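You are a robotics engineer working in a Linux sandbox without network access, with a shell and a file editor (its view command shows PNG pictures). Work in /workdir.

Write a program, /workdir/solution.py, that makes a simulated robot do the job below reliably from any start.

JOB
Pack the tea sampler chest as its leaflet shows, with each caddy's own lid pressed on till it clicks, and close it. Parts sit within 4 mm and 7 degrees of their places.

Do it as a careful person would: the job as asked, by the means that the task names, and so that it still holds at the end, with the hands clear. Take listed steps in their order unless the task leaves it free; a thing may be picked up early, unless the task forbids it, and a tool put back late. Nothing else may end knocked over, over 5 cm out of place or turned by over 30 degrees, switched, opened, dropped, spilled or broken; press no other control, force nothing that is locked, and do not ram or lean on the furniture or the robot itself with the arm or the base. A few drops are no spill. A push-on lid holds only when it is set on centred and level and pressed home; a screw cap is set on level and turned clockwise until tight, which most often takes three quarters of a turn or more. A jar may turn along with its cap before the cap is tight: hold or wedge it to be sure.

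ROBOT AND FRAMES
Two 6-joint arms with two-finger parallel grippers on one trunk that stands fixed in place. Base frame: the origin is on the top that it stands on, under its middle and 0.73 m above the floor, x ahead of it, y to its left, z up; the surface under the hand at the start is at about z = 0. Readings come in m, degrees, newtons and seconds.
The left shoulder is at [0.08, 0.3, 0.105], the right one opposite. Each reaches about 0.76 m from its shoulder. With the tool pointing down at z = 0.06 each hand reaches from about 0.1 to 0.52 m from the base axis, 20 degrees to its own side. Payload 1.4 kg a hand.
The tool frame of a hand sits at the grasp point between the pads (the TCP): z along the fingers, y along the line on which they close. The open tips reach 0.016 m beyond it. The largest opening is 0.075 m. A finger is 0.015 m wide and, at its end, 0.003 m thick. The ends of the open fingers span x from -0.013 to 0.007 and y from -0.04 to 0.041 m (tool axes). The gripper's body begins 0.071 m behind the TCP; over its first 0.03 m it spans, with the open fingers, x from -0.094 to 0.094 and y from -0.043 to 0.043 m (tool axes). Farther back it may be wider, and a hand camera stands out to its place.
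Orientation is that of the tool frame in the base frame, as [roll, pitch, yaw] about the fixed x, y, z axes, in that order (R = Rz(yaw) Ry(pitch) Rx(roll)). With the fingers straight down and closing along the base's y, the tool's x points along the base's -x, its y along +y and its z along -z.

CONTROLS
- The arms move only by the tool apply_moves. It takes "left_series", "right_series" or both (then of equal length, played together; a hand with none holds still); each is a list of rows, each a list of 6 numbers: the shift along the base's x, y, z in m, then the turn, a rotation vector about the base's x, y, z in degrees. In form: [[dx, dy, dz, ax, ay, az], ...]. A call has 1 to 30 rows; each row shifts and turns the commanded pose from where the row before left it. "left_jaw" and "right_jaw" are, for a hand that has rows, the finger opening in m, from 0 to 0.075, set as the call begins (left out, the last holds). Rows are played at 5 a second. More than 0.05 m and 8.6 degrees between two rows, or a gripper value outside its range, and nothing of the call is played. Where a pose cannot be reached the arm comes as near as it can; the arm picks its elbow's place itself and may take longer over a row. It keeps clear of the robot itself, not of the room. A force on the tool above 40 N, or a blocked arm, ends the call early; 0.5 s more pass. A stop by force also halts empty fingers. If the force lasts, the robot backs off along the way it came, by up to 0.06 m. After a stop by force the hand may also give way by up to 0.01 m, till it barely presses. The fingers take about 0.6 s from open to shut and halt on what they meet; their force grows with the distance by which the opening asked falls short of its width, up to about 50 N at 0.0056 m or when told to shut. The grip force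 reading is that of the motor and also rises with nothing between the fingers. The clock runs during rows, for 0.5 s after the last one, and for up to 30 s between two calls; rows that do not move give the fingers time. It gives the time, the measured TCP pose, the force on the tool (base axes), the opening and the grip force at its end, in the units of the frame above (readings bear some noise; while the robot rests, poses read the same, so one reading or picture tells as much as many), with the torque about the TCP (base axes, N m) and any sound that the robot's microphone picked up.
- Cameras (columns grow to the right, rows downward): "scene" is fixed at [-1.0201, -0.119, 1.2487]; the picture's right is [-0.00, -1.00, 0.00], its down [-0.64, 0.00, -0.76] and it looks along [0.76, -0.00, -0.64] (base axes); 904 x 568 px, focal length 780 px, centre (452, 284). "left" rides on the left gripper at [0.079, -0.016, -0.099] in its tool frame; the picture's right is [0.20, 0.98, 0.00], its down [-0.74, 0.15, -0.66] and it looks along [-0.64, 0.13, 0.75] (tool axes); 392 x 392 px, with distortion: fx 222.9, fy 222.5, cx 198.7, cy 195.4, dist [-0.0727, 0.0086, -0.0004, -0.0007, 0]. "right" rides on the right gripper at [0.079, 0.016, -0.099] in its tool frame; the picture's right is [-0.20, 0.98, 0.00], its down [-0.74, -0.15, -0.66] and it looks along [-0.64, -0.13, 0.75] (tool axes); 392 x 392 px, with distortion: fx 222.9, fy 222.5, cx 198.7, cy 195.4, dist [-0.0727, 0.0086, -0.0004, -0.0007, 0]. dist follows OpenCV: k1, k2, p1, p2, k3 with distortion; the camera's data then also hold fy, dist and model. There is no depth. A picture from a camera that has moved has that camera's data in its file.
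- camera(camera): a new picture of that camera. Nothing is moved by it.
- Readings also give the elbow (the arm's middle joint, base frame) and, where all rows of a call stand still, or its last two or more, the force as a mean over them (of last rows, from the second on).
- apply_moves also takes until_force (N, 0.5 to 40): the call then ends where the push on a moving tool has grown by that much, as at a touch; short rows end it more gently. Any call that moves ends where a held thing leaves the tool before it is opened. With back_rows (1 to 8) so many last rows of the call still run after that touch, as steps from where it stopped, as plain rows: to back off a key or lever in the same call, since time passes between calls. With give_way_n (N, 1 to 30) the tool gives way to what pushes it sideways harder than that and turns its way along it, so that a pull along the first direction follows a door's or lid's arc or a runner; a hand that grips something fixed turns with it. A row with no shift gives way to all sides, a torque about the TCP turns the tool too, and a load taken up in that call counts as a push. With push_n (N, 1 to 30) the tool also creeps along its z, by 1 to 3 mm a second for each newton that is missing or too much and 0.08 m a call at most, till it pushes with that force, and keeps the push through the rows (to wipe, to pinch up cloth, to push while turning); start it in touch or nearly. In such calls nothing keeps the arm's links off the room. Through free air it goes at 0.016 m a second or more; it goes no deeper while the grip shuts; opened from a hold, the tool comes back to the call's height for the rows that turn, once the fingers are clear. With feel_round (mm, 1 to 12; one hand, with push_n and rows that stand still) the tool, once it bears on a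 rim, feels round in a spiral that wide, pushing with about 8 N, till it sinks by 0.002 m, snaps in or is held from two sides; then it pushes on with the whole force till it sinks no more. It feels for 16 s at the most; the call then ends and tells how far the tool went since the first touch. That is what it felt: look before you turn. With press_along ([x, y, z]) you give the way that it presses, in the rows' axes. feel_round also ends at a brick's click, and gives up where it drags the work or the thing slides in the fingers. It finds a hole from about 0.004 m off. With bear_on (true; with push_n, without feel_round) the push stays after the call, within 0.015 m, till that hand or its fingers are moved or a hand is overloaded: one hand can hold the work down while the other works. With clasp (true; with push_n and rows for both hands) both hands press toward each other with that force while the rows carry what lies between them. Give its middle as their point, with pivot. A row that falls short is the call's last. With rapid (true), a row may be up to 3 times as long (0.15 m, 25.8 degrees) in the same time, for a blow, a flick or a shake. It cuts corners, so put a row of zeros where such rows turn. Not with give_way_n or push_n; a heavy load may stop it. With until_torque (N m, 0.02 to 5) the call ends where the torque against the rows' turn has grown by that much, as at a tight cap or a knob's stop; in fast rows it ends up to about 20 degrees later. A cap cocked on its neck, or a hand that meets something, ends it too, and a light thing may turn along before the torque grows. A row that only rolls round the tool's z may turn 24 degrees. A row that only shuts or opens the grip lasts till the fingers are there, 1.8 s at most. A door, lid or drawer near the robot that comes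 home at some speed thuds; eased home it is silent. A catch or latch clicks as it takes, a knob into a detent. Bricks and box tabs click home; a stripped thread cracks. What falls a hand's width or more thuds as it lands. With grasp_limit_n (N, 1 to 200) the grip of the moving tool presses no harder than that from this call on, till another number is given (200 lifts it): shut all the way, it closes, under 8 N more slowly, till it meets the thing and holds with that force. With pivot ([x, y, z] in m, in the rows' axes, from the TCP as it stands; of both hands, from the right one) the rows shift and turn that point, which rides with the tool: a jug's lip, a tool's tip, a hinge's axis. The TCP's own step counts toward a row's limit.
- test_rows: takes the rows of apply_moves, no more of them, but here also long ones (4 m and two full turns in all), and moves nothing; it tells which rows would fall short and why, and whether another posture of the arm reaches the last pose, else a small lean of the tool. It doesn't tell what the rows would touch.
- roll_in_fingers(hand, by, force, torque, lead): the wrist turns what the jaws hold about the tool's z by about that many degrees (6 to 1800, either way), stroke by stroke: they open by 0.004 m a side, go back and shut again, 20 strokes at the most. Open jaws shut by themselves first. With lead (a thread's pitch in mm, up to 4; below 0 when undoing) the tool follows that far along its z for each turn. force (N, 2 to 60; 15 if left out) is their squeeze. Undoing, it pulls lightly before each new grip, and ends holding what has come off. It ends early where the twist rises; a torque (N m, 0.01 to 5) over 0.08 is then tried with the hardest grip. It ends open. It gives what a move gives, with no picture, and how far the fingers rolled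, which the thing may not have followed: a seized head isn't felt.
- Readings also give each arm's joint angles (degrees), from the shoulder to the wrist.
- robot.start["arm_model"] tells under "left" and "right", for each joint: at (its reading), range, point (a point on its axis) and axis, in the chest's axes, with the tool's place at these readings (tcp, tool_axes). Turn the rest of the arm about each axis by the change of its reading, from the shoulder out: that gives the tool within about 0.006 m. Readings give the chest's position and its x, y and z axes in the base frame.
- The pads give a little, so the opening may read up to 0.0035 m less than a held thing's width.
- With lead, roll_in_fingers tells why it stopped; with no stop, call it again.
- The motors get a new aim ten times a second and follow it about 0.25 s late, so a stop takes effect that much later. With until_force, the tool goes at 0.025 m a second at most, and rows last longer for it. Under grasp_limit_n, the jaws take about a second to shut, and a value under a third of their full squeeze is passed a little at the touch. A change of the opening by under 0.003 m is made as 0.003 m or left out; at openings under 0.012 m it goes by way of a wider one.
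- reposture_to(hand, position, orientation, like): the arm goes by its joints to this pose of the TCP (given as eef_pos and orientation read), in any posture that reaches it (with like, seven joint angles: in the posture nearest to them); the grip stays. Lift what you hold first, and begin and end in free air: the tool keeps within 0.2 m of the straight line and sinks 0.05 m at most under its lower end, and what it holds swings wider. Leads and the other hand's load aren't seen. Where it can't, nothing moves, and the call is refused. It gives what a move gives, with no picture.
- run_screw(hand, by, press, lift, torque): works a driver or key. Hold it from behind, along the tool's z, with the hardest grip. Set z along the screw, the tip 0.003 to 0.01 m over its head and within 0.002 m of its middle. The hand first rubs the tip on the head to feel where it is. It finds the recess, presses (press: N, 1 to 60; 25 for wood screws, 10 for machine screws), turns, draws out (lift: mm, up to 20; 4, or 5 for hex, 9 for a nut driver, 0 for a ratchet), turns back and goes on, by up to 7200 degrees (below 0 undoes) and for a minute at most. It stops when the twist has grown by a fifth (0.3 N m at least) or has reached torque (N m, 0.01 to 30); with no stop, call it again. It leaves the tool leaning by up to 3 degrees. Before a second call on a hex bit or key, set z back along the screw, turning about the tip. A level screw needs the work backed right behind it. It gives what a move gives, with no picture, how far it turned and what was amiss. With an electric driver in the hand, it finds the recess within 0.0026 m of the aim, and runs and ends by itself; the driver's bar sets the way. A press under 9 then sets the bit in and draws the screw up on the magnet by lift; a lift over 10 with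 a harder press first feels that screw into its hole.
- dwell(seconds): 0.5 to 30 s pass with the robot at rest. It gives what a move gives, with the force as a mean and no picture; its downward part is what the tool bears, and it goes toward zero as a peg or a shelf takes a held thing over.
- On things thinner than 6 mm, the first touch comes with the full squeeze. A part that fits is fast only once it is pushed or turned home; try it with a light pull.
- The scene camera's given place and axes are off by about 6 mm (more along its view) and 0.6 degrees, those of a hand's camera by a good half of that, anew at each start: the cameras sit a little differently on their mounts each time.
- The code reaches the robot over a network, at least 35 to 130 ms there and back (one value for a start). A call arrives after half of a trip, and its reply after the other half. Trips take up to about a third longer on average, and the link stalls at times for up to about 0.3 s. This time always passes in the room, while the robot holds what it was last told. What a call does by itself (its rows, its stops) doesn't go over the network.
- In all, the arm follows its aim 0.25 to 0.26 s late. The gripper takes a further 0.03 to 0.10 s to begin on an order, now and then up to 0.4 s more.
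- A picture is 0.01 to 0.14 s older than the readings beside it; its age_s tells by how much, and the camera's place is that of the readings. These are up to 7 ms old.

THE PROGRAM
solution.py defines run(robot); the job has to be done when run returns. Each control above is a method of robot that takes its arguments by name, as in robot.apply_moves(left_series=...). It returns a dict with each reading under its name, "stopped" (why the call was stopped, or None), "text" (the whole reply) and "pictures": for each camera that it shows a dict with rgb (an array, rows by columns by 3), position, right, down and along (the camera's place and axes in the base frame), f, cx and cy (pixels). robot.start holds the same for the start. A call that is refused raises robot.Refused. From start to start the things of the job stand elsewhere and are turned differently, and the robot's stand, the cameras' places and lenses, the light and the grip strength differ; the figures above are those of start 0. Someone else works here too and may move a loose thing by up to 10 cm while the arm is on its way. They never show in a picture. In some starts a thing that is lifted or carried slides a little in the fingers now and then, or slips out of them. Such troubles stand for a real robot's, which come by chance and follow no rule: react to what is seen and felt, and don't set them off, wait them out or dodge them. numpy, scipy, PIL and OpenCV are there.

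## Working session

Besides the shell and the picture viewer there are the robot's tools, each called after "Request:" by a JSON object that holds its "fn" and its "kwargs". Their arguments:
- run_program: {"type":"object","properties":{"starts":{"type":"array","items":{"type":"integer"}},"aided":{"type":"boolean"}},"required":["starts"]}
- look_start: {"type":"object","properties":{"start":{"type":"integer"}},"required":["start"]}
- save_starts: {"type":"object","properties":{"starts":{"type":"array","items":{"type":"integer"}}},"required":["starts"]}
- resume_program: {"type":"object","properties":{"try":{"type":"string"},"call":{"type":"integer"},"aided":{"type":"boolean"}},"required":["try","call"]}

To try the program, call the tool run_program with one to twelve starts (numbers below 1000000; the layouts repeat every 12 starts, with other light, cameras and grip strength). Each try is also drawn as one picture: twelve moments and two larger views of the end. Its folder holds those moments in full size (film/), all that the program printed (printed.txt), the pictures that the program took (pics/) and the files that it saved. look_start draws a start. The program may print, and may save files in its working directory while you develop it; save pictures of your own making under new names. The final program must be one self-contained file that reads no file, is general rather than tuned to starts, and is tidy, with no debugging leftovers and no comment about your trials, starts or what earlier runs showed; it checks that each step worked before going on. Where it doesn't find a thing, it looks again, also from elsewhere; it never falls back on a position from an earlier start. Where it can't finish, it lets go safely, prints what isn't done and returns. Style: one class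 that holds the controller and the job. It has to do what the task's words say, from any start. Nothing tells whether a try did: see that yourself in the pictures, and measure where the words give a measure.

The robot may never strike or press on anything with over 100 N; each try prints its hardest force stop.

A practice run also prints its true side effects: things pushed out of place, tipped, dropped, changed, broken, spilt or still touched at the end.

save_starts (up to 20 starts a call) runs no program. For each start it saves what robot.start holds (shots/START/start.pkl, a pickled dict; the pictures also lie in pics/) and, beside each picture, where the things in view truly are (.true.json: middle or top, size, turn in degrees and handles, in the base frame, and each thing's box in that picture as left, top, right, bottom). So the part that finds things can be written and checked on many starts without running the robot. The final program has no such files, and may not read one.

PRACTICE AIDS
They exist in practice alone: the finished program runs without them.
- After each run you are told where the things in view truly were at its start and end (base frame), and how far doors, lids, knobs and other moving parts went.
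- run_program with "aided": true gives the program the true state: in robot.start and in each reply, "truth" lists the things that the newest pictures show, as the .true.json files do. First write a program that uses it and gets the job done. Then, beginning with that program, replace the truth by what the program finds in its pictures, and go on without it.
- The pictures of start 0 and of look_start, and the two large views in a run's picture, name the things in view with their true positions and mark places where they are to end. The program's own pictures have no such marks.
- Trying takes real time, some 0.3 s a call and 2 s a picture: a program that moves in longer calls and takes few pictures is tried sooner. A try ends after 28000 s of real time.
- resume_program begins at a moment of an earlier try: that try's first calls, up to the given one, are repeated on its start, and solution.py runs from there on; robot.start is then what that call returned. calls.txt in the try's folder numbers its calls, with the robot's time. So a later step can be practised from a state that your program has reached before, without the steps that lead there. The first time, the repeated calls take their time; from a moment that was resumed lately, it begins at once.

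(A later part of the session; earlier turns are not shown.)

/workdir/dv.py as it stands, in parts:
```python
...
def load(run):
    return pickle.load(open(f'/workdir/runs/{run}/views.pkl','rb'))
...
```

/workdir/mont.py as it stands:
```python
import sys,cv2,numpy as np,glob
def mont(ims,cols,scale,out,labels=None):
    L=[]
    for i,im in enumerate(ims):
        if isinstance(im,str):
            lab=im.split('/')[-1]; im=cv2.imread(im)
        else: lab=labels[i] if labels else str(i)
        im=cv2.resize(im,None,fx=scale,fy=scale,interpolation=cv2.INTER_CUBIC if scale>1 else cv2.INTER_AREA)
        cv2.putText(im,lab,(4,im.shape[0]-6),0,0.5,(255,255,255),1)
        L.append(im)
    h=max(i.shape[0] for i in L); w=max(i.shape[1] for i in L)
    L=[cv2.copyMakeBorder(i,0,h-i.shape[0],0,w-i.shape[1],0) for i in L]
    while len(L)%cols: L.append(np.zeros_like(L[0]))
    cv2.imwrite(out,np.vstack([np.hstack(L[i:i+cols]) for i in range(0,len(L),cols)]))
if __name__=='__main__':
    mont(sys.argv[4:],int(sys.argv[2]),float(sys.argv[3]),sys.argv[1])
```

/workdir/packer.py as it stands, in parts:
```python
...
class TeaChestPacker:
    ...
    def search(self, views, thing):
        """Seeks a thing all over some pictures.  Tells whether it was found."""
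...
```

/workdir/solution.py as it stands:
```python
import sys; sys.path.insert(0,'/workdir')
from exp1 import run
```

```bash
cd /workdir && sed -n 1130,1460p packer.py; cat dev.py; cat stub.sh
```

```text
    # ------------------------------------------------------------------ room for the hand

    def box(self, xs, ys, zs):
        return self.solid([(x, y, z) for x in xs for y in ys for z in zs])

    @staticmethod
    def hand_points(opening):
        """Points over the fingers, the gripper and the wrist in the tool frame, and the room each needs."""
        points = []
        for z in np.r_[15, 12:-47:-4]:
            front = np.interp(-z, [-15, -12, 46], [5.5, 8.8, 64])
            thickness = np.interp(-z, [-13, 11.5, 46], [3.4, 9.25, 36])
            points += [(x, side * (opening / MM / 2 - 0.5 + y), z, max(0, -z / 12))
                       for x in np.linspace(-front, 7, 4) for y in (0, thickness) for side in (-1, 1)]
        points += [(x, y, z, 6) for x in np.linspace(-94, 10, 6) for y in (-46, -15, 15, 46) for z in (-71, -105)]
        points += [(x, y, z, 4) for x, z in ((95, -85), (79, -99), (110, -103)) for y in (-38, -13, 13, 38)]
        points += [(70 * np.cos(angle) - 44, 70 * np.sin(angle), -140, 6) for angle in np.arange(12) * 30 * DEG]
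        return np.array(points) * MM

    def surroundings(self, arm, *left_out):
        """The solids that an arm has to keep clear of."""
        other = self.left if arm is self.right else self.right
        solids = self.fixtures + [self.box((-100, 100), (-100, 100), (-250, 15)) @ inv(self.post(other, *PARKED[other.side]))]
        for thing in self.things:
            if thing.base is not None and not any(thing is spared for spared in left_out):
                solids += self.placed_solids(thing.shape, self.frame(thing), 0)
        return solids

    def room(self, pose, points, solids):
        """How far points of the hand stay from the solids; negative if they reach into one."""
        planes, firsts = np.vstack(solids), np.cumsum([0] + [len(solid) for solid in solids[:-1]])
        distances = self.carry(pose, points[:, :3]) @ planes[:, :3].T + planes[:, 3]
        return (np.maximum.reduceat(distances, firsts, axis=1).min(1) - points[:, 3]).min()

    def ease(self, arm, pose, lift, points, solids):
        """A score for working at a pose and straight above it."""
        margin = min(self.margin(arm, pose), self.margin(arm, self.raised(pose, lift))) / DEG
        if margin < 1:
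            return OUT_OF_REACH + margin
        room = min(self.room(self.raised(pose, height), points, solids) for height in (0, lift)) / MM
        twist = abs(self.solve(arm, pose)[4:]) @ [0.1, 0.02] / DEG
        return min(margin, 6) + 2 * min(room, 8) + 10 * min(room + 2, 0) - twist

    def best_turn(self, arm, thing, pose, grasp, opening, solids):
        """Of a thing's like turns at a pose, that which suits a grasp best, and its score."""
        kind, points = KINDS[thing.kind], self.hand_points(opening)
        turns = [self.flat(yaw=2 * np.pi * step / kind.turns) for step in range(kind.turns)]
        scores = [self.ease(arm, pose @ turn @ grasp, kind.lift, points, solids) for turn in turns]
        return turns[np.argmax(scores)], max(scores)

    def plan(self, arm, thing, source, target, steepest):
        """The easiest grasp for taking a thing from one pose to another, or None."""
        kind, solids, ways = KINDS[thing.kind], self.surroundings(arm, thing), []
        for tilt in range(0, steepest + 1, 5):
            corner = 7 * MM * (np.cos(tilt * DEG) + abs(np.sin(tilt * DEG)) - 1)
            grasp = self.hand_pose([thing.handhold, 0, kind.pinch + corner], 0, tilt * DEG) @ self.flat(z=-PINCH)
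            turn, taking = self.best_turn(arm, thing, source, grasp, kind.opening, solids)
            leaving = self.best_turn(arm, thing, target, grasp, kind.width, solids)[1]
            if min(taking, leaving) > -20:
                ways.append(SimpleNamespace(grasp=grasp, turn=turn, tilt=tilt, score=taking + leaving - 0.4 * tilt))
        return max(ways, key=lambda way: way.score, default=None)

    # ------------------------------------------------------------------ taking and leaving

    def gripping(self, arm, thing):
        return abs(arm.gap - KINDS[thing.kind].width + 1.5 * MM) < 2.4 * MM + 0.02 * arm.gap

    def take(self, arm, thing, target, steepest):
        """Takes a thing so that it can be put at a target.  Tells whether the hand holds it."""
        kind = KINDS[thing.kind]
        for _ in range(4):
            way = self.plan(arm, thing, self.frame(thing), target, steepest)
            if way is None:
                return False
            hover = self.raised(self.frame(thing) @ way.turn @ way.grasp, kind.hover)
            self.travel(arm, hover, **{arm.side + '_jaw': kind.opening})
            if not self.sight(self.take_picture(arm), thing):
                self.locate(thing, arm)
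            goal = self.frame(thing) @ way.turn @ way.grasp
            miss = self.difference(self.raised(goal, kind.hover), self.tool(arm))
            if norm(miss[:3]) < 10 * MM and norm(miss[3:]) < 8 * DEG:
                break
        else:
            return False
        self.move(arm, self.raised(goal, kind.hover * 0.8), 0.008)
        self.move(arm, goal, 0.008)
        if thing.kind != 'divider' and not self.track(self.take_picture(arm), thing):
            self.move(arm, self.raised(goal, kind.hover))
            return False
        for _ in range(3):
            goal = self.frame(thing) @ way.turn @ way.grasp
            miss = self.difference(goal, self.tool(arm))
            if norm(miss[:3]) > 1.6 * MM or norm(miss[3:]) > 1.2 * DEG:
                self.move(arm, goal, 0.004)
        self.set_jaw(arm, 0.0, kind.force)
        if not self.gripping(arm, thing):
            self.set_jaw(arm, kind.opening)
            self.move(arm, self.raised(goal, kind.hover))
            return False
        offset = self.vector(way.grasp @ inv(self.tool(arm)) @ self.frame(thing) @ way.turn)
        self.attach(thing, arm, inv(way.grasp) @ self.motion(offset * [1, 0, 1, 0, 1, 0]), GRIPPED)
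        arm.held = thing
        self.move(arm, self.raised(self.tool(arm), kind.lift), 0.008)
        return True

    def in_hand(self, arm):
        return inv(self.tool(arm)) @ self.frame(arm.held)

    def bring(self, arm, holder, seat):
        """Carries the held thing over its seat on a holder.  Returns the seat, turned to suit."""
        thing = arm.held
        kind = KINDS[thing.kind]
        for _ in range(4):
            grasp = inv(self.in_hand(arm))
            seat = seat @ self.best_turn(arm, thing, self.frame(holder) @ seat, grasp, kind.width,
                                         self.surroundings(arm, thing))[0]
            self.travel(arm, self.raised(self.frame(holder) @ seat @ grasp, kind.lift))
            view = self.take_picture(arm)
            self.track(view, thing)
            if holder and not self.sight(view, self.chest):
                self.locate(self.chest, arm)
            if holder and holder is not self.chest:
                self.track(view, holder)
            if norm(self.misfit(thing, holder, seat)[:2]) < 8:
                break
        return seat

    def misfit(self, thing, holder, seat):
        """A thing's shift and turn from its seat on a holder, in mm and degrees in the seat's axes."""
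        pose = self.frame(thing)
        return self.vector(inv(self.nearest_turn(thing, self.frame(holder) @ seat, pose)) @ pose) / MM_DEG

    def guide(self, arm, holder, seat, *waypoints, sway=(0, 0), touching=True):
        """Leads the held thing through offsets from its seat, and returns its misfit.

        A waypoint gives the rows to take, x, y and z in mm, and roll and pitch in degrees.
        Swaying in x and y lets edges that catch slip into place.
        """
        origin, grasp = self.frame(holder) @ seat, inv(self.in_hand(arm))
        last, path = self.misfit(arm.held, holder, seat), []
        for rows, *offset in waypoints:
            offset = np.r_[offset, np.zeros(6 - len(offset))]
            for step in np.linspace(last, offset, rows + 1)[1:]:
                step[:2] += sway * np.sin(2 * np.pi * len(path) / np.array([8, 6]))
                path.append(self.solve(arm, origin @ self.motion(step * MM_DEG) @ grasp))
            last = offset
        self.follow(arm, path, touching)
        return self.misfit(arm.held, holder, seat)

    def line_up(self, arm, holder, seat, *offset):
        """Holds the thing at an offset from its seat, takes a close look, and corrects the pose."""
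        self.guide(arm, holder, seat, (6, *offset), touching=False)
        view = self.take_picture(arm)
        lids = self.lids.values() if arm.held is self.cover else ()
        for thing in (arm.held, self.chest, *lids) + ((holder,) if holder is not self.chest else ()):
            self.track(view, thing)
        for _ in range(3):
            if norm(self.misfit(arm.held, holder, seat)[:2] - offset[:2]) > 1.3:
                self.guide(arm, holder, seat, (4, *offset), touching=False)

    def slot_in(self, arm, chest, seat):
        """Puts the held divider in: one end first, then against that wall, then level and down."""
        half = arm.held.shape.size[0] / MM
        pose, grasp = self.raised(self.frame(chest) @ seat, 0.04), inv(self.in_hand(arm))
        end = max((1, -1), key=lambda end: self.margin(arm, pose @ self.motion([0, 0, 0, 0, 0.1 * end, 0]) @ grasp))
        pitch = end * 5.5 / half / DEG
        self.line_up(arm, chest, seat, -1.5 * end, 0, 44, 0, pitch)
        self.guide(arm, chest, seat, (28, -1.5 * end, 0, 25, 0, pitch), sway=(0, 1.5))
        self.guide(arm, chest, seat, (4, 5 * end, 0, 25, 0, pitch), (2, 5 * end, 0, 25, 0, pitch),
                   (10, 4 * end, 0, 18, 0, 0))
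        if half < 60:
            self.guide(arm, chest, seat, (4, 0, 0, 17), (20, 0, 0, 8), sway=(4, 0))
        return self.guide(arm, chest, seat, (8, 0, 0, -5))[2] < 2 and self.leave(arm, chest, seat)

    def stand_in(self, arm, chest, seat):
        """Lowers the held caddy into its cell."""
        self.line_up(arm, chest, seat, 0, 0, 40)
        if self.guide(arm, chest, seat, (2, 0, 0, 38), (20, 0, 0, 24), sway=(1, 1))[2] > 29:
            return False
        return self.guide(arm, chest, seat, (10, 0, 0, 2))[2] < 6.5 and self.leave(arm, chest, seat)

    def push(self, arm, pose, force):
        """Presses down at a pose.  The joints are led past it as far as they give, so the tool stays upright."""
        joints = self.solve(arm, pose)
        give = -force * self.jacobian(arm, joints)[2] / STIFFNESS
        self.follow(arm, [joints + give * share for share in (0.2, 0.4, 0.6, 0.8, 0.9, 1, 1)], touching=True)

    def press(self, arm, pose, forces):
        """Presses harder and harder till a lid clicks, and eases off.  Tells whether it did."""
        for force in forces:
            if 'snap' not in self.heard:
                self.push(arm, pose, force)
        self.move(arm, self.raised(pose, -MM), touching=True)
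        return 'snap' in self.heard

    def press_on(self, arm, caddy, seat):
        """Sets the held lid on its caddy and presses it home: in the grip, or else with the fingertips."""
        self.line_up(arm, caddy, seat, 0, 0, 13)
        self.heard, lid = '', arm.held
        self.guide(arm, caddy, seat, (2, 0, 0, 12), (12, 0, 0, 4), sway=(0.8, 0.8))
        if self.guide(arm, caddy, seat, (5, 0, 0, -1))[2] > 4:
            return False
        pose = self.frame(caddy) @ seat @ inv(self.in_hand(arm))
        clicked = self.press(arm, pose, (12, 18))
        self.release(arm, caddy, seat)
        if not clicked:
            pose[:3, 3] = self.carry(self.frame(lid), [0, 0, lid.shape.size[2]]) - 0.016 * pose[:3, 2]
            self.set_jaw(arm, 0.0, 20)
            self.move(arm, pose, 0.004, touching=True)
            clicked = self.press(arm, pose, (12, 18, 25, 33))
            self.move(arm, self.raised(pose, 0.03))
        return clicked

    def close_over(self, arm, chest, seat):
        """Slides the held chest lid over the caddies and the liner."""
        self.line_up(arm, chest, seat, 0, 0, 38)
        self.guide(arm, chest, seat, (10, 0, 0, 15), touching=False)
        self.guide(arm, chest, seat, (24, 0, 0, 2), sway=(1.5, 1.5))
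        return self.guide(arm, chest, seat, (8, 0, 0, -5))[2] < 2.5 and self.leave(arm, chest, seat)

    def release(self, arm, holder, seat):
        """Leaves the held thing in its seat, and takes the fingers up, out of the way."""
        thing = arm.held
        kind = KINDS[thing.kind]
        self.attach(thing, holder, self.nearest_turn(thing, seat, inv(self.frame(holder)) @ self.frame(thing)), RELEASED)
        arm.held = None
        self.move(arm, self.tool(arm), touching=True)
        self.set_jaw(arm, kind.width + kind.slack)
        self.move(arm, self.raised(self.tool(arm), kind.hover), 0.008)

    def leave(self, arm, holder, seat):
        """Lets go of the held thing, and looks whether it sits in its place."""
        thing = arm.held
        self.release(arm, holder, seat)
        view = self.take_picture(arm)
        self.track(view, self.chest)
        if not self.track(view, thing, 0.3):
            self.locate(thing, arm)
        return thing.parent is holder

    # ------------------------------------------------------------------ the job

    def relay(self, thing, target):
        """Moves a thing to a free spot from which the right hand can take it to a target."""
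        kind, source, ways = KINDS[thing.kind], self.frame(thing), []
        solids, outline = self.surroundings(self.right, thing), np.c_[thing.shape.edges[::5, :3], np.zeros(len(thing.shape.edges[::5]))]
        for azimuth in np.arange(-40, 75, 8) * DEG:
            for radius in (0.26, 0.3, 0.34, 0.38, 0.42):
                place = self.right.foot + radius * np.array([np.cos(azimuth), np.sin(azimuth)])
                spot, distance = self.flat(*place, 0, azimuth - 20 * DEG), norm(place - source[:2, 3])
                room = self.room(spot, outline, solids)
                onward = distance < 0.3 and room > 0.015 and self.plan(self.right, thing, spot, target, kind.steepest)
                for arm in self.arms.values() if onward else ():
                    way = self.plan(arm, thing, source, spot, 45)
                    if way:
                        ways.append((way.score + onward.score + 200 * min(room, 0.04) - 30 * distance, arm, spot))
        if not ways:
            raise RuntimeError(f'the {thing.name} is out of reach')
        _, arm, spot = max(ways, key=lambda way: way[0])
        if self.take(arm, thing, spot, 45):
            self.guide(arm, None, self.bring(arm, None, spot), (14, 0, 0, -4))
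            self.release(arm, None, spot)
            self.sight(self.take_picture(arm), thing)

    def attempt(self, thing, holder, seat, method):
        """One try at taking a thing and putting it in its seat.  Tells whether it sits there."""
        arm, kind, target = self.right, KINDS[thing.kind], self.frame(holder) @ seat
        if not arm.held:
            if not self.plan(arm, thing, self.frame(thing), target, kind.steepest):
                self.relay(thing, target)
                return False
            if not self.take(arm, thing, target, kind.steepest):
                return False
        if method(arm, holder, self.bring(arm, holder, seat)):
            return True
        if arm.held:
            self.move(arm, self.raised(self.tool(arm), kind.lift * 0.6))
            self.covariance[thing.slot, thing.slot] += self.slack(thing)
        return False

    def install(self, thing, holder, seat, method):
        """Puts a thing in its seat by a method, and fetches it again if it is lost on the way."""
        for _ in range(7):
            try:
                if self.attempt(thing, holder, seat, method):
                    return
            except LookupError as loss:
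                print(loss)
                arm = self.left if self.right.parked else self.right
                self.set_jaw(arm, 0.07)
                self.locate(thing, arm)
        raise RuntimeError(f'the {thing.name} does not go into its place')

    def steps(self):
        """The leaflet's steps, as (thing, holder, seat, method)."""
        chest, floor = self.chest, 6 * MM
        yield self.dividers[0], chest, self.flat(z=floor), self.slot_in
        for divider, x in zip(self.dividers[1:], (25.5, -25.5)):
            yield divider, chest, self.flat(x * MM, 0, floor, np.pi / 2), self.slot_in
        for colour in sorted(CELLS, key=lambda colour: self.bearing(self.right, self.frame(self.caddies[colour]))[1]):
            yield self.caddies[colour], chest, self.flat(*np.multiply(CELLS[colour], MM), floor), self.stand_in
        for colour in CELLS:
            yield self.lids[colour], self.caddies[colour], self.flat(z=46.5 * MM), self.press_on
        yield self.cover, chest, self.flat(z=30 * MM), self.close_over

    def let_go(self):
        """Sets down what the hands hold, and parks them."""
        for arm in self.arms.values():
            if arm.held:
                self.set_down(arm, self.free_spots(arm.held)[0])
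            self.park(arm)

    def pack(self):
        """Does the job, or lets go and tells what is left of it."""
        waiting = self.things[1:]
        try:
            self.survey()
            for step in self.steps():
                self.install(*step)
                waiting = [thing for thing in waiting if thing is not step[0]]
        except (RuntimeError, self.robot.Refused) as trouble:
            print(f'Stopped: {trouble}.  Not packed:', ', '.join(thing.name for thing in waiting))
        self.let_go()


def run(robot):
    TeaChestPacker(robot).pack()
# dev harness: records views, counts calls, checkpoints for resume
import sys,pickle,time,os,copy,traceback,numpy as np,cv2
sys.path.insert(0,'/workdir')
import packer as P
from packer import *
np.set_printoptions(precision=1,suppress=True,linewidth=170)
LOG=[None]
def log(*a):
    if LOG[0] is None: LOG[0]=open('dev.txt','w',buffering=1)
    print(*a,file=LOG[0])
class Tap:
    def __init__(s,robot): s.r=robot; s.start=robot.start; s.Refused=robot.Refused; s.n=0; s.truth=robot.start.get('truth'); s.log=[]; s.t=0; s.spent={}
    def __getattr__(s,name):
        f=getattr(s.r,name)
        def g(**k):
            s.n+=1; t0=time.time(); r=f(**k); s.spent[name]=s.spent.get(name,0)+time.time()-t0; s.truth=r.get('truth') or s.truth; s.t=r.get('t',s.t)
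            if 'pictures' in r and r['pictures']: s.pic=r['pictures']
            s.log.append((s.n,name,k,{a:b for a,b in r.items() if a not in('pictures','truth')}))
            odd={a:b for a,b in r.items() if a not in s.start and a not in('taken','truth','stopped') and 'mean' not in a and 'allow' not in a}
            if r.get('stopped') or odd: log('  !! #%d t%.1f'%(s.n,s.t),str(r.get('stopped'))[:70],str({a:b for a,b in odd.items() if not a.startswith('stopped')})[:200])
            return r
        return g
def snapshot(p):
    ids={id(t):i for i,t in enumerate(p.things)}
    ref=lambda o:None if o is None else o.side if hasattr(o,'joints') else ids[id(o)]
    return dict(state=p.state.copy(),cov=p.covariance.astype(np.float32) if False else p.covariance.copy(),
      things=[{**{k:copy.deepcopy(v) for k,v in vars(t).items() if k not in('tint','shape','parent','holder','seat','handhold')},'parent':ref(t.parent)} for t in p.things],
      arms={s:{**{k:copy.deepcopy(v) for k,v in vars(a).items() if k!='held'},'held':ref(a.held)} for s,a in p.arms.items()},
      extra={k:copy.deepcopy(v) for k,v in vars(p).items() if k in('fixtures','done','order')})
def restore(p,d):
    ref=lambda o:None if o is None else p.arms[o] if isinstance(o,str) else p.things[o]
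    p.state,p.covariance=d['state'].copy(),d['cov'].astype(float)
    for t,e in zip(p.things,d['things']): vars(t).update(copy.deepcopy(e)); t.parent=ref(e['parent'])
    for s,e in d['arms'].items(): vars(p.arms[s]).update(copy.deepcopy(e)); p.arms[s].held=ref(e['held'])
    vars(p).update(copy.deepcopy(d['extra']))
def nm(t): return getattr(t,'name','jaws')
class Dev(P.TeaChestPacker):
    def __init__(s,robot):
        s.views=[]; s.marks={}; s.done=0; super().__init__(Tap(robot)); s.t0=time.time()
    def take_picture(s,arm):
        d=snapshot(s); v=super().take_picture(arm)
        s.views.append(dict(n=s.robot.n,side=arm.side,snap=d,pic=s.robot.pic[arm.side],truth=s.robot.truth,by=[f.name for f in traceback.extract_stack()[-5:-1]])); v.index=len(s.views)-1
        return v
    def fit_pose(s,*a): f=super().fit_pose(*a); s.fits=getattr(s,'fits',[])[-9:]+[f]; return f
    def survey(s):
        if not s.done: super().survey(); s.done=1; s.mark('surveyed')
    def install(s,t,h,*a):
        if t.parent is h: return
        try: super().install(t,h,*a)
        except RuntimeError as e: log('FAILED',e); raise
        s.done+=1; s.mark(f'done {s.done-1}')
    def let_go(s): pass
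    def take(s,arm,t,*a):
        ok=super().take(arm,t,*a)
        if ok: s.mark('took '+t.name)
        return ok
    def check_grip(s,arm):
        t=arm.held; z=t and s.frame(t)[:3,3]/MM
        try: super().check_grip(arm)
        except LookupError: log('  LOST at',z,'tilt',np.arccos(s.tool(arm)[2,2]*-1)/DEG); s.mark('lost '+t.name); raise
    def track(s,v,t,*a):
        b=s.seen_from(v.arm,t); s.fits=[]; ok=super().track(v,t,*a); f=max(s.fits,key=lambda f:f.evidence-6*f.surprise)
        log(f'   v{v.index} track {nm(t)} {ok} n{f.matched} s{f.share:.2f} e{f.evidence:.0f}',s.vector(inv(b)@s.seen_from(v.arm,t))/MM_DEG); return ok
    def locate(s,t,arm=None):
        log('  locate',t.name); n=len(s.views); s.limit=n+(8 if s.done else 40)
        try: super().locate(t,arm)
        finally: s.limit=1e9
    def look_from(s,*a):
        if len(s.views)>getattr(s,'limit',1e9): raise RuntimeError('locate limit')
        return super().look_from(*a)
    def search(s,vs,t):
        ok=super().search(vs,t); log(f'   v{vs[0].index} search {t.name} {ok}',s.frame(t)[:3,3]/MM if ok else ''); return ok
    def plan(s,arm,t,*a):
        w=super().plan(arm,t,*a); getattr(s,'quiet',0) or log(f'  plan {arm.side} {t.name}',w and (w.tilt,round(w.score))); return w
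    def guide(s,arm,h,seat,*w,**k):
        m=super().guide(arm,h,seat,*w,**k); log(f'   #{s.robot.n} to',np.array(w[-1][1:],float),'->',m,'F',arm.force); return m
    def push(s,arm,pose,f):
        super().push(arm,pose,f); log(f'   #{s.robot.n} push {f} ->',s.difference(s.tool(arm),pose)/MM_DEG,'F',arm.force)
    def relay(s,t,*a):
        s.quiet=True; log('  relay',t.name)
        try: super().relay(t,*a)
        finally: s.quiet=False
    def peek(s,t):
        s.take_picture(s.right); c=s.frame(t)[:2,3]
        x=min([x for x in s.robot.truth if x['name'].split()[-1]==t.name.split()[-1]],key=lambda x:norm(x['centre'][:2]-c)); log('   TRUE',x['centre'],x['yaw'],x['tilt'],x['foot_top_z'])
    def set_jaw(s,arm,o,*a):
        super().set_jaw(arm,o,*a); log(f'   #{s.robot.n} jaw {o/MM:.0f} -> {arm.gap/MM:.1f}',s.reply[arm.side+'_finger_force'])
    def mark(s,name):
        while name in s.marks: name+='+'
        s.marks[name]=(s.robot.n,snapshot(s)); log('== %s call %d t %.0f real %.0f'%(name,s.robot.n,s.robot.t,time.time()-s.t0),{k:round(v) for k,v in s.robot.spent.items()})
    def resume(s,run,name):
        n,d=pickle.load(open(f'/workdir/runs/{run}/marks.pkl','rb'))[name]; restore(s,d); s.robot.n=n
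    def save(s):
        pickle.dump(s.views,open('views.pkl','wb')); pickle.dump(s.marks,open('marks.pkl','wb')); pickle.dump(s.robot.log,open('log.pkl','wb'))
    def true(s,name):
        return [t for t in s.robot.truth or [] if t['name']==name]

def main(robot,run=None,mark=None,patch=None):
    p=Dev(robot)
    try:
        if robot.start['t']>0: p.resume(run,mark)
        if patch: patch(p)
        p.pack(); print('done',p.done-1)
    except (RuntimeError,LookupError) as e: print('FAILED',e); log('FAILED',e)
    finally: p.save()
#!/bin/bash
# stub.sh run mark 'patch body'
cat > /workdir/solution.py <<F
import sys; sys.path.insert(0,'/workdir')
from dev import *
def patch(p):
    ${3:-pass}
def run(robot): main(robot,'$1','$2',patch)
F
```

```bash
cd /workdir && ls runs | tr '\n' ' '; echo; for d in runs/01* runs/020* runs/021*; do [ -f $d/dev.txt ] && grep -H -A1 "LOST" $d/dev.txt | grep -v "^--" | cut -c1-130; done | head -60; ls runs/021_start44
```

```text
002_start1 003_start1 004_start1 004_start2 004_start6 005_start1 006_start5 007_start5 008_start12 008_start13 008_start14 008_start15 008_start16 008_start17 008_start18 008_start19 008_start20 008_start21 008_start22 008_start23 009_start12 009_start14 010_start14 011_start14 012_start14 012_start15 013_start15 014_start15 015_start15 016_start15 017_start15 018_start15 019_start24 019_start25 019_start26 019_start27 020_start28 020_start29 020_start30 020_start31 020_start32 020_start36 021_start33 021_start34 021_start35 021_start37 021_start38 021_start39 021_start42 021_start44 022_start12 022_start15 022_start17 022_start19 
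runs/021_start33/dev.txt:  LOST at [ 360.5 -221.3   32.2] tilt 4.846111310272795
runs/021_start33/dev.txt-== lost long divider call 50 t 109 real 283 {'camera': 30, 'apply_moves': 143, 'dwell': 3}
runs/021_start35/dev.txt:  LOST at [238.8  86.2  59.2] tilt 0.2879152529452748
runs/021_start35/dev.txt-== lost blue caddy call 192 t 376 real 813 {'camera': 77, 'apply_moves': 621, 'dwell': 2}
runs/021_start35/dev.txt:  LOST at [ 366.7 -274.5   91.6] tilt 0.39978012841886323
runs/021_start35/dev.txt-== lost green lid call 331 t 643 real 1290 {'camera': 118, 'apply_moves': 1042, 'dwell': 3}
runs/021_start37/dev.txt:  LOST at [258.8 -92.9  68.5] tilt 0.03418912518654762
runs/021_start37/dev.txt-== lost yellow caddy call 100 t 216 real 496 {'camera': 39, 'apply_moves': 348, 'dwell': 3}
runs/021_start38/dev.txt:  LOST at [177.6 -16.1  48.8] tilt 0.22308900681212765
runs/021_start38/dev.txt-== lost black caddy call 127 t 267 real 591 {'camera': 54, 'apply_moves': 431, 'dwell': 2}
runs/021_start38/dev.txt:  LOST at [274.4 -20.   86.5] tilt 1.5753894143790204
runs/021_start38/dev.txt-== lost red caddy call 156 t 318 real 684 {'camera': 65, 'apply_moves': 511, 'dwell': 4}
runs/021_start38/dev.txt:  LOST at [260.1   5.1  51.3] tilt 0.41675441939206803
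runs/021_start38/dev.txt-== lost red caddy+ call 167 t 336 real 710 {'camera': 69, 'apply_moves': 530, 'dwell': 5}
runs/021_start38/dev.txt:  LOST at [260.6   5.   65.7] tilt 0.20670954303046754
runs/021_start38/dev.txt-== lost red caddy++ call 178 t 355 real 738 {'camera': 73, 'apply_moves': 552, 'dwell': 7}
runs/021_start39/dev.txt:  LOST at [275.2 -97.6  41.2] tilt 0.0683350969730506
runs/021_start39/dev.txt-== lost yellow caddy call 129 t 259 real 608 {'camera': 51, 'apply_moves': 445, 'dwell': 2}
runs/021_start42/dev.txt:  LOST at [ 409.  -456.    86.4] tilt 44.92279455672208
runs/021_start42/dev.txt-== lost chest lid call 375 t 672 real 1386 {'camera': 116, 'apply_moves': 1157, 'dwell': 2}
runs/021_start44/dev.txt:  LOST at [250.5 -84.7  58.9] tilt 0.2964645616872772
runs/021_start44/dev.txt-== lost yellow caddy call 115 t 243 real 532 {'camera': 50, 'apply_moves': 364, 'dwell': 2}
runs/021_start44/dev.txt:  LOST at [ 376.1 -174.3   87.9] tilt 4.571898560287246
runs/021_start44/dev.txt-== lost yellow caddy+ call 127 t 262 real 564 {'camera': 53, 'apply_moves': 391, 'dwell': 4}
calls.txt
dev.txt
film
film.png
log.pkl
marks.pkl
pics
printed.txt
solution.py
views.pkl
```

```bash
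cd /workdir && grep -A32 "took black lid" runs/021_start37/dev.txt | cut -c1-150; cat ov.py dv.py
```

```text
== took black lid call 344 t 636 real 1297 {'camera': 105, 'apply_moves': 1067, 'dwell': 3}
   v92 track black lid True n45 s0.65 e86 [-0.6 -0.1  0.1  0.   0.1  0. ]
   v92 track chest True n224 s0.54 e670 [-0.   0.2  0.5  0.2 -0.1 -0. ]
   v92 track black caddy False n22 s0.42 e-3 [ 0.  0.  0. -0.  0. -0.]
   #347 to [ 0.  0. 13.] -> [-0.8 -0.1 13.8  0.   0.1 -0.2] F [ 2.4 -0.5  1.5]
   v93 track black lid True n40 s0.56 e32 [-0.  -0.   0.   0.   0.1  0. ]
   v93 track chest True n210 s0.62 e638 [-0.4 -0.1  0.3 -0.   0.1 -0.1]
   v93 track black caddy False n18 s0.64 e56 [ 0.  0. -0.  0. -0.  0.]
   #349 to [0. 0. 4.] -> [-0.9  0.4  6.7 -0.2 -0.2  0. ] F [ 1.9 -0.2  1. ]
   #350 to [ 0.  0. -1.] -> [-0.8  0.1  5.6 -0.2 -0.2  0.2] F [ 1.9  0.9 10.5]
   v94 track black lid True n41 s0.59 e59 [-0.4 -0.   0.3 -0.   0.6  0. ]
   v94 track chest True n261 s0.74 e992 [ 0.2 -0.2 -0.   0.1 -0.1 -0. ]
   v94 track black caddy False n24 s0.46 e10 [ 0.  0.  0.  0. -0. -0.]
   #354 to [ 0.  0. 13.] -> [ 0.1  0.1 14.5 -0.  -0.   0.1] F [ 0.5  1.2 -0.7]
   v95 track black lid True n49 s0.74 e120 [ 0.5 -0.  -0.4  0.  -0.4  0. ]
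   v95 track chest True n207 s0.67 e659 [ 0.  -0.2  0.2 -0.   0.1 -0. ]
   v95 track black caddy True n20 s0.67 e62 [-0.4 -0.1 -0.1 -0.  -0.   0.4]
   #356 to [0. 0. 4.] -> [ 0.9 -0.2  6.3 -0.3 -0.5  0.1] F [ 2.  -0.7  1.7]
   #357 to [ 0.  0. -1.] -> [ 0.9 -0.4  5.4 -0.4 -0.8 -0.1] F [1.7 0.6 7.7]
   v96 track black lid True n45 s0.64 e90 [-0.2 -0.   0.1 -0.   0.2 -0. ]
   v96 track chest True n258 s0.74 e1031 [-0.1 -0.2 -0.1 -0.  -0.1 -0. ]
   v96 track black caddy True n27 s0.61 e51 [-0.4 -0.  -0.1  0.   0.   0.2]
   #361 to [ 0.  0. 13.] -> [-0.8 -0.1 12.1  0.  -0.1 -0. ] F [0.5 0.  0.4]
   v97 track black lid True n40 s0.57 e43 [-0.2  0.1  0.3  0.1  0.1 -0. ]
   v97 track chest True n211 s0.69 e669 [-0.  -0.   0.1 -0.1  0.1 -0.1]
   v97 track black caddy False n16 s0.62 e52 [ 0.  0.  0. -0.  0. -0.]
   #363 to [0. 0. 4.] -> [ 0.4  0.2  7.1 -0.2 -0.1 -0. ] F [ 1.9 -0.2  2.5]
   #364 to [ 0.  0. -1.] -> [ 0.3 -0.2  6.2 -0.2 -0.2  0.1] F [0.  1.3 7.6]
   v98 track black lid True n43 s0.61 e61 [-0.4  0.   0.   0.   0.6 -0. ]
   v98 track chest True n243 s0.65 e856 [ 0.1  0.  -0.   0.1 -0.2 -0. ]
   v98 track black caddy False n24 s0.46 e14 [-0.  0.  0.  0.  0.  0.]
   #368 to [ 0.  0. 13.] -> [ 0.3  0.1 14.6  0.  -0.1  0.1] F [1.  0.9 1.3]
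   v99 track black lid True n48 s0.76 e100 [ 0.1  0.  -0.1  0.  -0.1  0. ]
# ov.py run scale crop(y0,y1,x0,x1) idx:thingindex,...
from dv import *
import sys
run=sys.argv[1]; sc=float(sys.argv[2]); y0,y1,x0,x1=[int(int(a)*sc) for a in sys.argv[3].split(',')]
V=load(run); p=offline(0); ims=[]; labs=[]
for a in sys.argv[4:]:
    i,_,ts=a.partition(':'); v=replay(p,V[int(i)],True); its=[]
    for t in ts.split(','):
        if t:
            th=p.things[int(t.rstrip('t'))]
            if t.endswith('t'): p.track(v,th)
            its.append((th,None))
    ims.append(overlay(p,v,its,sc)[y0:y1,x0:x1]); labs.append(a)
mont(ims,max(1,min(len(ims),1500//(x1-x0))),1,'v/a.png',labs)
# dev helpers: offline packer, overlays, dimension fits
import pickle,numpy as np,cv2,importlib,copy
import packer as P
from packer import *
from mont import mont
np.set_printoptions(precision=2,suppress=True,linewidth=170)
class Fake:
    def __init__(s,start): s.start=start; s.pic=None
    def camera(s,camera): return {'pictures':{camera:s.pic}}
def offline(start=5):
    return P.TeaChestPacker(Fake(pickle.load(open(f'/workdir/shots/{start%12}/start.pkl','rb'))))
def show(p,arm,joints,play,gap,pic):
    arm.joints,arm.play,arm.gap=joints,play,gap; p.robot.pic=pic
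    v=p.take_picture(arm); v.raw=pic['rgb']; return v
def overlay(p,v,items,scale=2,crop=None,gamma=.8):
    """items: (thing,pose or None)"""
    im=cv2.resize((255*(v.raw[:,:,::-1]/255.)**gamma).astype(np.uint8),None,fx=scale,fy=scale,interpolation=cv2.INTER_CUBIC)
    cols=[(0,255,0),(255,255,0),(0,255,0),(255,0,255),(255,0,255)]+[(255,255,255)]*3
    for t,M in items:
        if M is None: M=p.seen_from(v.arm,t)
        pts,_,_,cu=p.visible_edges(v,p.assembly(t),M,p.obstacles(v,t))
        for u,c in zip((p.project(v,pts)+.5)*scale-.5,cu): cv2.circle(im,(int(u[0]*16),int(u[1]*16)),12,cols[c],-1,cv2.LINE_AA,4)
    if crop:
        t,M=items[0]
        if M is None: M=p.seen_from(v.arm,t)
        c=(p.project(v,p.carry(M,[[0,0,t.shape.size[2]*.6 if hasattr(t.shape,'size') else 0]]))[0]*scale).astype(int); r=int(crop*scale)
        c=np.clip(c,0,im.shape[0]); im=cv2.copyMakeBorder(im,r,r,r,r,0)[c[1]:c[1]+2*r,c[0]:c[0]+2*r]
    return im
def tthing(p,name):
    w=name.split()
    if name=='sampler chest': return p.chest
    if name=='glazed chest lid': return p.cover
    if name=='long divider': return p.dividers[0]
    if name=='short divider': return p.dividers[1]
    if name.endswith('caddy lid'): return p.lids[w[0]]
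    if name.endswith('caddy'): return p.caddies[w[1]]
def tpose(p,t): return p.flat(*t['centre'][:2],t['foot_top_z'][0],t['yaw']*DEG)
def cov(p,arm,t): return p.uncertainty(arm,t)
def load(run):
    return pickle.load(open(f'/workdir/runs/{run}/views.pkl','rb'))
def replay(p,V,full=False):
    e=V['snap']['arms'][V['side']]
    if full:
        import dev; dev.restore(p,V['snap'])
    return show(p,p.arms[V['side']],e['joints'],e['play'],e['gap'],V['pic'])
def mk(p,t,gap=None):
    if t.kind=='jaws': return p.jaws_shape(gap)
    if t.kind=='divider': return p.divider_shape(P.D['dl'] if 'long' in t.name else P.D['ds'])
    return getattr(p,t.kind+'_shape')()
def adj(M):
    R=M[:3,:3]; x,y,z=M[:3,3]; K=np.array([[0,-z,y],[z,0,-x],[-y,x,0]]); return np.block([[R,K@R],[np.zeros((3,3)),R]])
def dimfit(p,obs,free,reaches=(5,4,3,2,2,2),camsd=(.5,.12),thingsd=(10,10,.3,.2,.2,10)):
    """obs: list of (view,cam pose,thing). Things' bases are changed."""
    views=list({id(v):v for v,_,_ in obs}.values()); things=list({id(t):t for _,_,t in obs}.values())
    vi={id(v):i for i,v in enumerate(views)}; ti={id(t):i for i,t in enumerate(things)}
    nd=len(free); n=nd+6*len(views)+6*len(things); x=np.zeros(n)
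    pr=np.r_[np.full(nd,1/9.),np.tile(1/np.square(np.repeat(camsd,3)*MM_DEG),len(views)),np.tile(1/np.square(np.array(thingsd)*MM_DEG),len(things))]
    W={id(t):p.frame(t) for t in things}; OB={(id(v),id(t)):o for v,_,t in obs for o in [v.obst[id(t)]]}
    for R in reaches:
        A=np.diag(pr); b=-pr*x; b[:nd]=0; res=[]
        for v,C,t in obs:
            sv=slice(nd+6*vi[id(v)],nd+6*vi[id(v)]+6); st=slice(nd+6*len(views)+6*ti[id(t)],nd+6*len(views)+6*ti[id(t)]+6)
            M=p.motion(x[sv])@inv(C)@W[id(t)]@p.motion(x[st]); ob=OB[id(v),id(t)]
            t.shape=mk(p,t,v.gap); off,rows,w=p.find_edges(v,t,M,ob,R)
            if len(off)==0: continue
            p0=p.visible_edges(v,t,M,ob)[0]; J=np.zeros((len(off),n)); ok=True
            for k,name in enumerate(free):
                P.D[name]+=1e-4; t.shape=mk(p,t,v.gap); p1=p.visible_edges(v,t,M,ob)[0]; P.D[name]-=1e-4
                if len(p1)!=len(p0): ok=False; break
                J[:,k]=(((p1-p0)@M[:3,:3])*rows[:,:3]).sum(1)/1e-4
            if not ok: continue
            J[:,sv]=rows@adj(inv(M)); J[:,st]=rows; w=w/(1+(off/(.25*R))**2)/(.25*R)**2/4
            A+=J.T@(J*w[:,None]); b+=J.T@(w*off); res.append(off[w>0])
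        d=np.linalg.solve(A,b); x+=d
        for k,name in enumerate(free): P.D[name]+=d[k]
    sd=np.sqrt(np.diag(inv(A)))
    print({k:(round(float(P.D[k]),2),round(float(s),2)) for k,s in zip(free,sd)},'mad',np.median(abs(np.concatenate(res))).round(2))
    out=[]
    for v,C,t in obs:
        i=nd+6*vi[id(v)]; j=nd+6*len(views)+6*ti[id(t)]; t.shape=mk(p,t,v.gap); out.append((v,t,p.motion(x[i:i+6])@inv(C)@W[id(t)]@p.motion(x[j:j+6])))
    return out

def truths(V):
    T={}
    for v in V:
        for t in v['truth'] or []:
            k=t['name']
            if k=='short divider' and any(o['name']==k and abs(np.subtract(o['centre'],t['centre'])).max()>.01 for o in T.values() if o is T.get(k)): k+='2'
            T.setdefault(k,t)
    return T
def errors(p,T,G=np.eye(4)):
    """estimated minus true, in the thing's frame; G: true->est"""
    out={}
    for t in p.things:
        if t.base is None: continue
        c=[x for x in T.values() if tthing(p,x['name']) is not None and tthing(p,x['name']).name==t.name]
        if not c: continue
        E=p.frame(t); M=min((G@tpose(p,x) for x in c),key=lambda M:norm(M[:2,3]-E[:2,3]))
        out[t.name+('2' if t is p.dividers[2] else '')]=p.vector(inv(p.nearest_turn(t,M,E))@E)/MM_DEG
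    return out
```

View /workdir/start0/pics/000_scene.png

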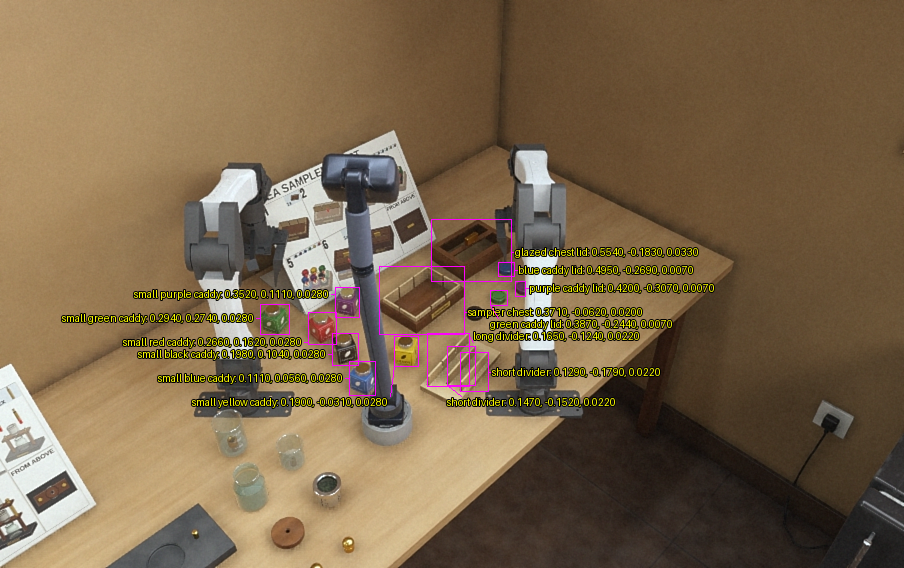

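```bash
cd /workdir && python ov.py 021_start37 4 190,310,130,260 93:15t,9 95:15t,9t 95: && python - <<'E'
import pickle
V=pickle.load(open('/workdir/runs/021_start37/views.pkl','rb'))
for i in (91,93,95,97,len(V)-1):
    print(i,[(t['name'],t['centre'],t.get('tilt'),t['foot_top_z']) for t in V[i]['truth'] if 'black' in t['name'] or 'chest'==t['name'][-5:]])
E
```

```text
91 [('sampler chest', [0.334, -0.228, 0.02], 0, [0.0, 0.04]), ('small black caddy', [0.361, -0.28, 0.034], 0, [0.006, 0.061])]
93 [('sampler chest', [0.334, -0.228, 0.02], 0, [0.0, 0.04]), ('small black caddy', [0.361, -0.28, 0.034], 0, [0.006, 0.061])]
95 [('sampler chest', [0.334, -0.228, 0.02], 0, [0.0, 0.04]), ('small black caddy', [0.361, -0.279, 0.034], 0, [0.006, 0.061])]
97 [('sampler chest', [0.334, -0.228, 0.02], 0, [0.0, 0.04]), ('small black caddy', [0.361, -0.279, 0.034], 0, [0.006, 0.061])]
105 [('sampler chest', [0.334, -0.228, 0.02], 0, [0.0, 0.04]), ('small black caddy', [0.361, -0.279, 0.034], 0, [0.006, 0.061])]
```

View /workdir/v/a.png

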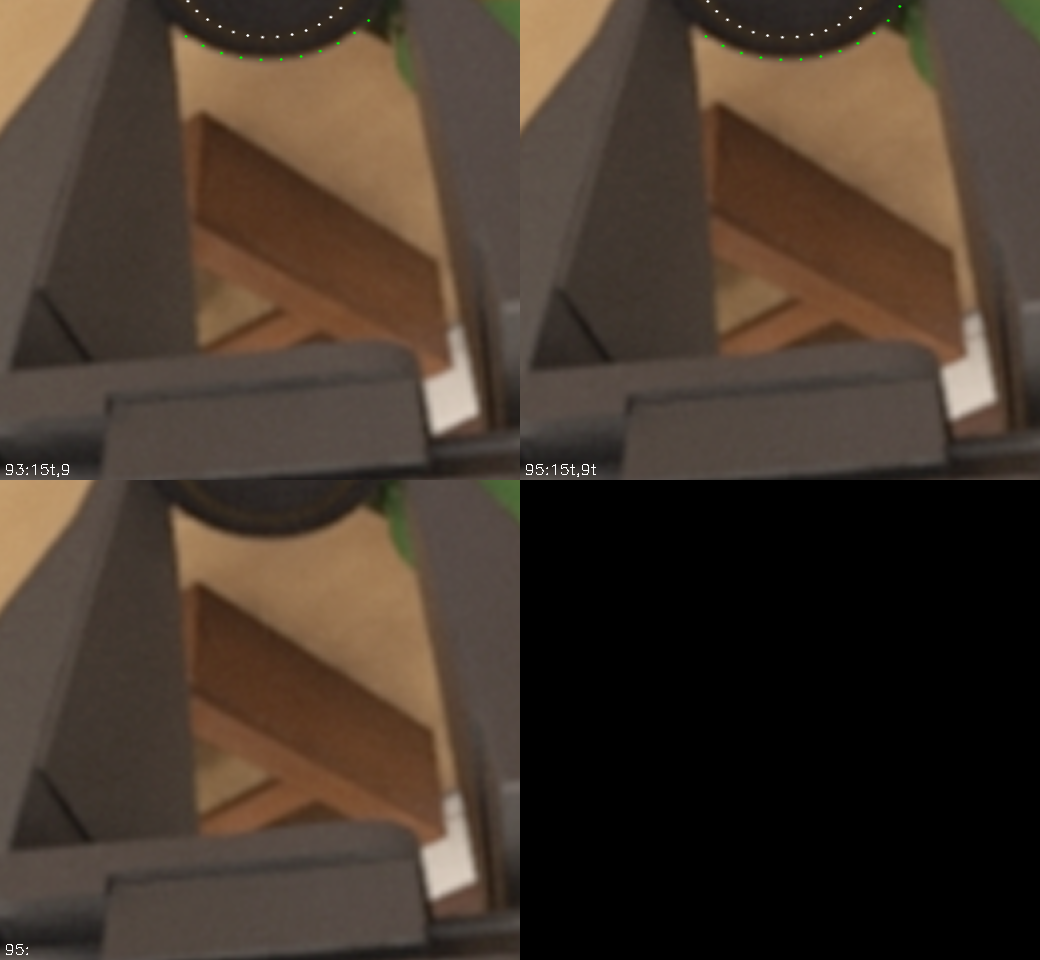

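```bash
cd /workdir && python ov.py 021_start37 4 95,215,130,260 95:15t,9t 95:
```

```text
(no output)
```

View /workdir/v/a.png

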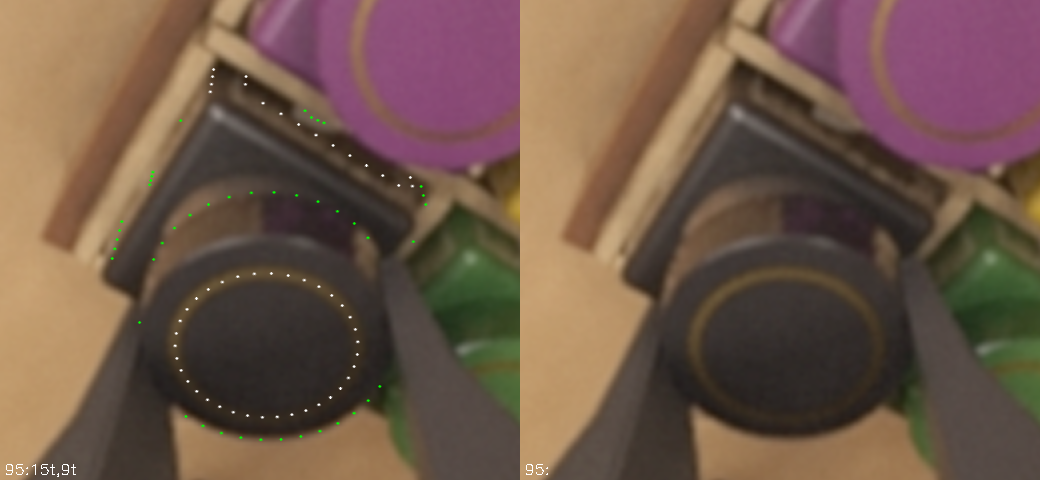

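```bash
cd /workdir && python - <<'E'
import glob,re
for d in sorted(glob.glob('runs/02[01]*')):
    L=open(d+'/dev.txt').read().split('\n'); out=[]
    for i,l in enumerate(L):
        if re.search(r'to \[ 0.  0. -1.\]',l):
            v=re.findall(r'-?\d+\.\d*',l.split('->')[1]); pushes=[]
            for m in L[i+1:i+8]:
                if 'push' in m: pushes.append(m.split('push ')[1].split()[0]+':'+re.findall(r'-?\d+\.\d*',m.split('->')[1])[2])
                if '==' in m: break
            out.append(f"z{v[2]}F{float(v[-1]):.0f}"+('('+','.join(pushes)+')'))
    print(d[5:],' '.join(out))
E
```

```text
020_start28 z-0.7F4(12:-2.7,18:-3.2) z-0.6F0(12:-3.1,18:-4.1) z-0.8F1(12:-3.) z1.F3(12:-1.) z0.7F4(12:-1.2) z-1.1F1(12:-3.2,18:-3.6,12:-1.3)
020_start29 z1.4F3(12:-1.2) z-0.3F3(12:-3.2) z0.F3(12:-3.) z1.2F3(12:-0.9) z7.2F8() z6.7F7() z6.4F8() z-0.F4(12:-2.3) z0.2F2(12:-2.5)
020_start30 
020_start31 z0.4F4(12:-1.7) z-1.F3(12:-3.) z0.F2(12:-2.3) z0.5F3(12:-1.3) z4.3F1() z0.2F5(12:-1.4) z5.6F4() z-0.1F3(12:-1.8)
020_start32 
020_start36 
021_start33 z0.3F3(12:-2.3) z0.3F4(12:-2.6) z0.5F3(12:-2.3) z-0.5F4(12:-2.8) z0.6F4(12:-1.7) z0.2F2(12:-2.4)
021_start34 z0.1F2(12:-2.5) z-0.5F2(12:-3.3) z-0.3F3(12:-3.3) z0.7F2(12:-1.6,18:-2.3,12:0.7) z0.4F4(12:-2.3) z6.1F7() z5.5F6() z6.F6() z6.5F7() z6.3F9() z0.4F4(12:-2.3)
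021_start35 z-0.3F2(12:-3.3) z-0.8F3(12:-3.3) z0.5F3(12:-2.6) z-0.4F2(12:-2.5) z0.8F4(12:-2.2) z0.1F3(12:-2.8)
021_start37 z-0.3F2(12:-2.4) z-0.2F1(12:-2.7) z0.2F1(12:-2.9) z0.3F1(12:-1.8) z0.5F1(12:-2.) z5.6F10() z5.4F8() z6.2F8() z5.6F7() z5.2F6() z5.8F8() z5.9F8()
021_start38 z0.2F1(12:-1.4) z0.3F0(12:-1.9) z0.4F3(12:-2.) z0.6F4(12:-0.9) z0.4F3(12:-1.5) z0.3F2(12:-1.9)
021_start39 
021_start42 z0.9F2(12:-0.9) z0.4F2(12:-1.9) z-0.8F3(12:-2.7) z1.8F4(12:0.) z0.5F4(12:-1.2) z6.6F4() z6.9F6() z0.4F3(12:-1.7)
021_start44 
```

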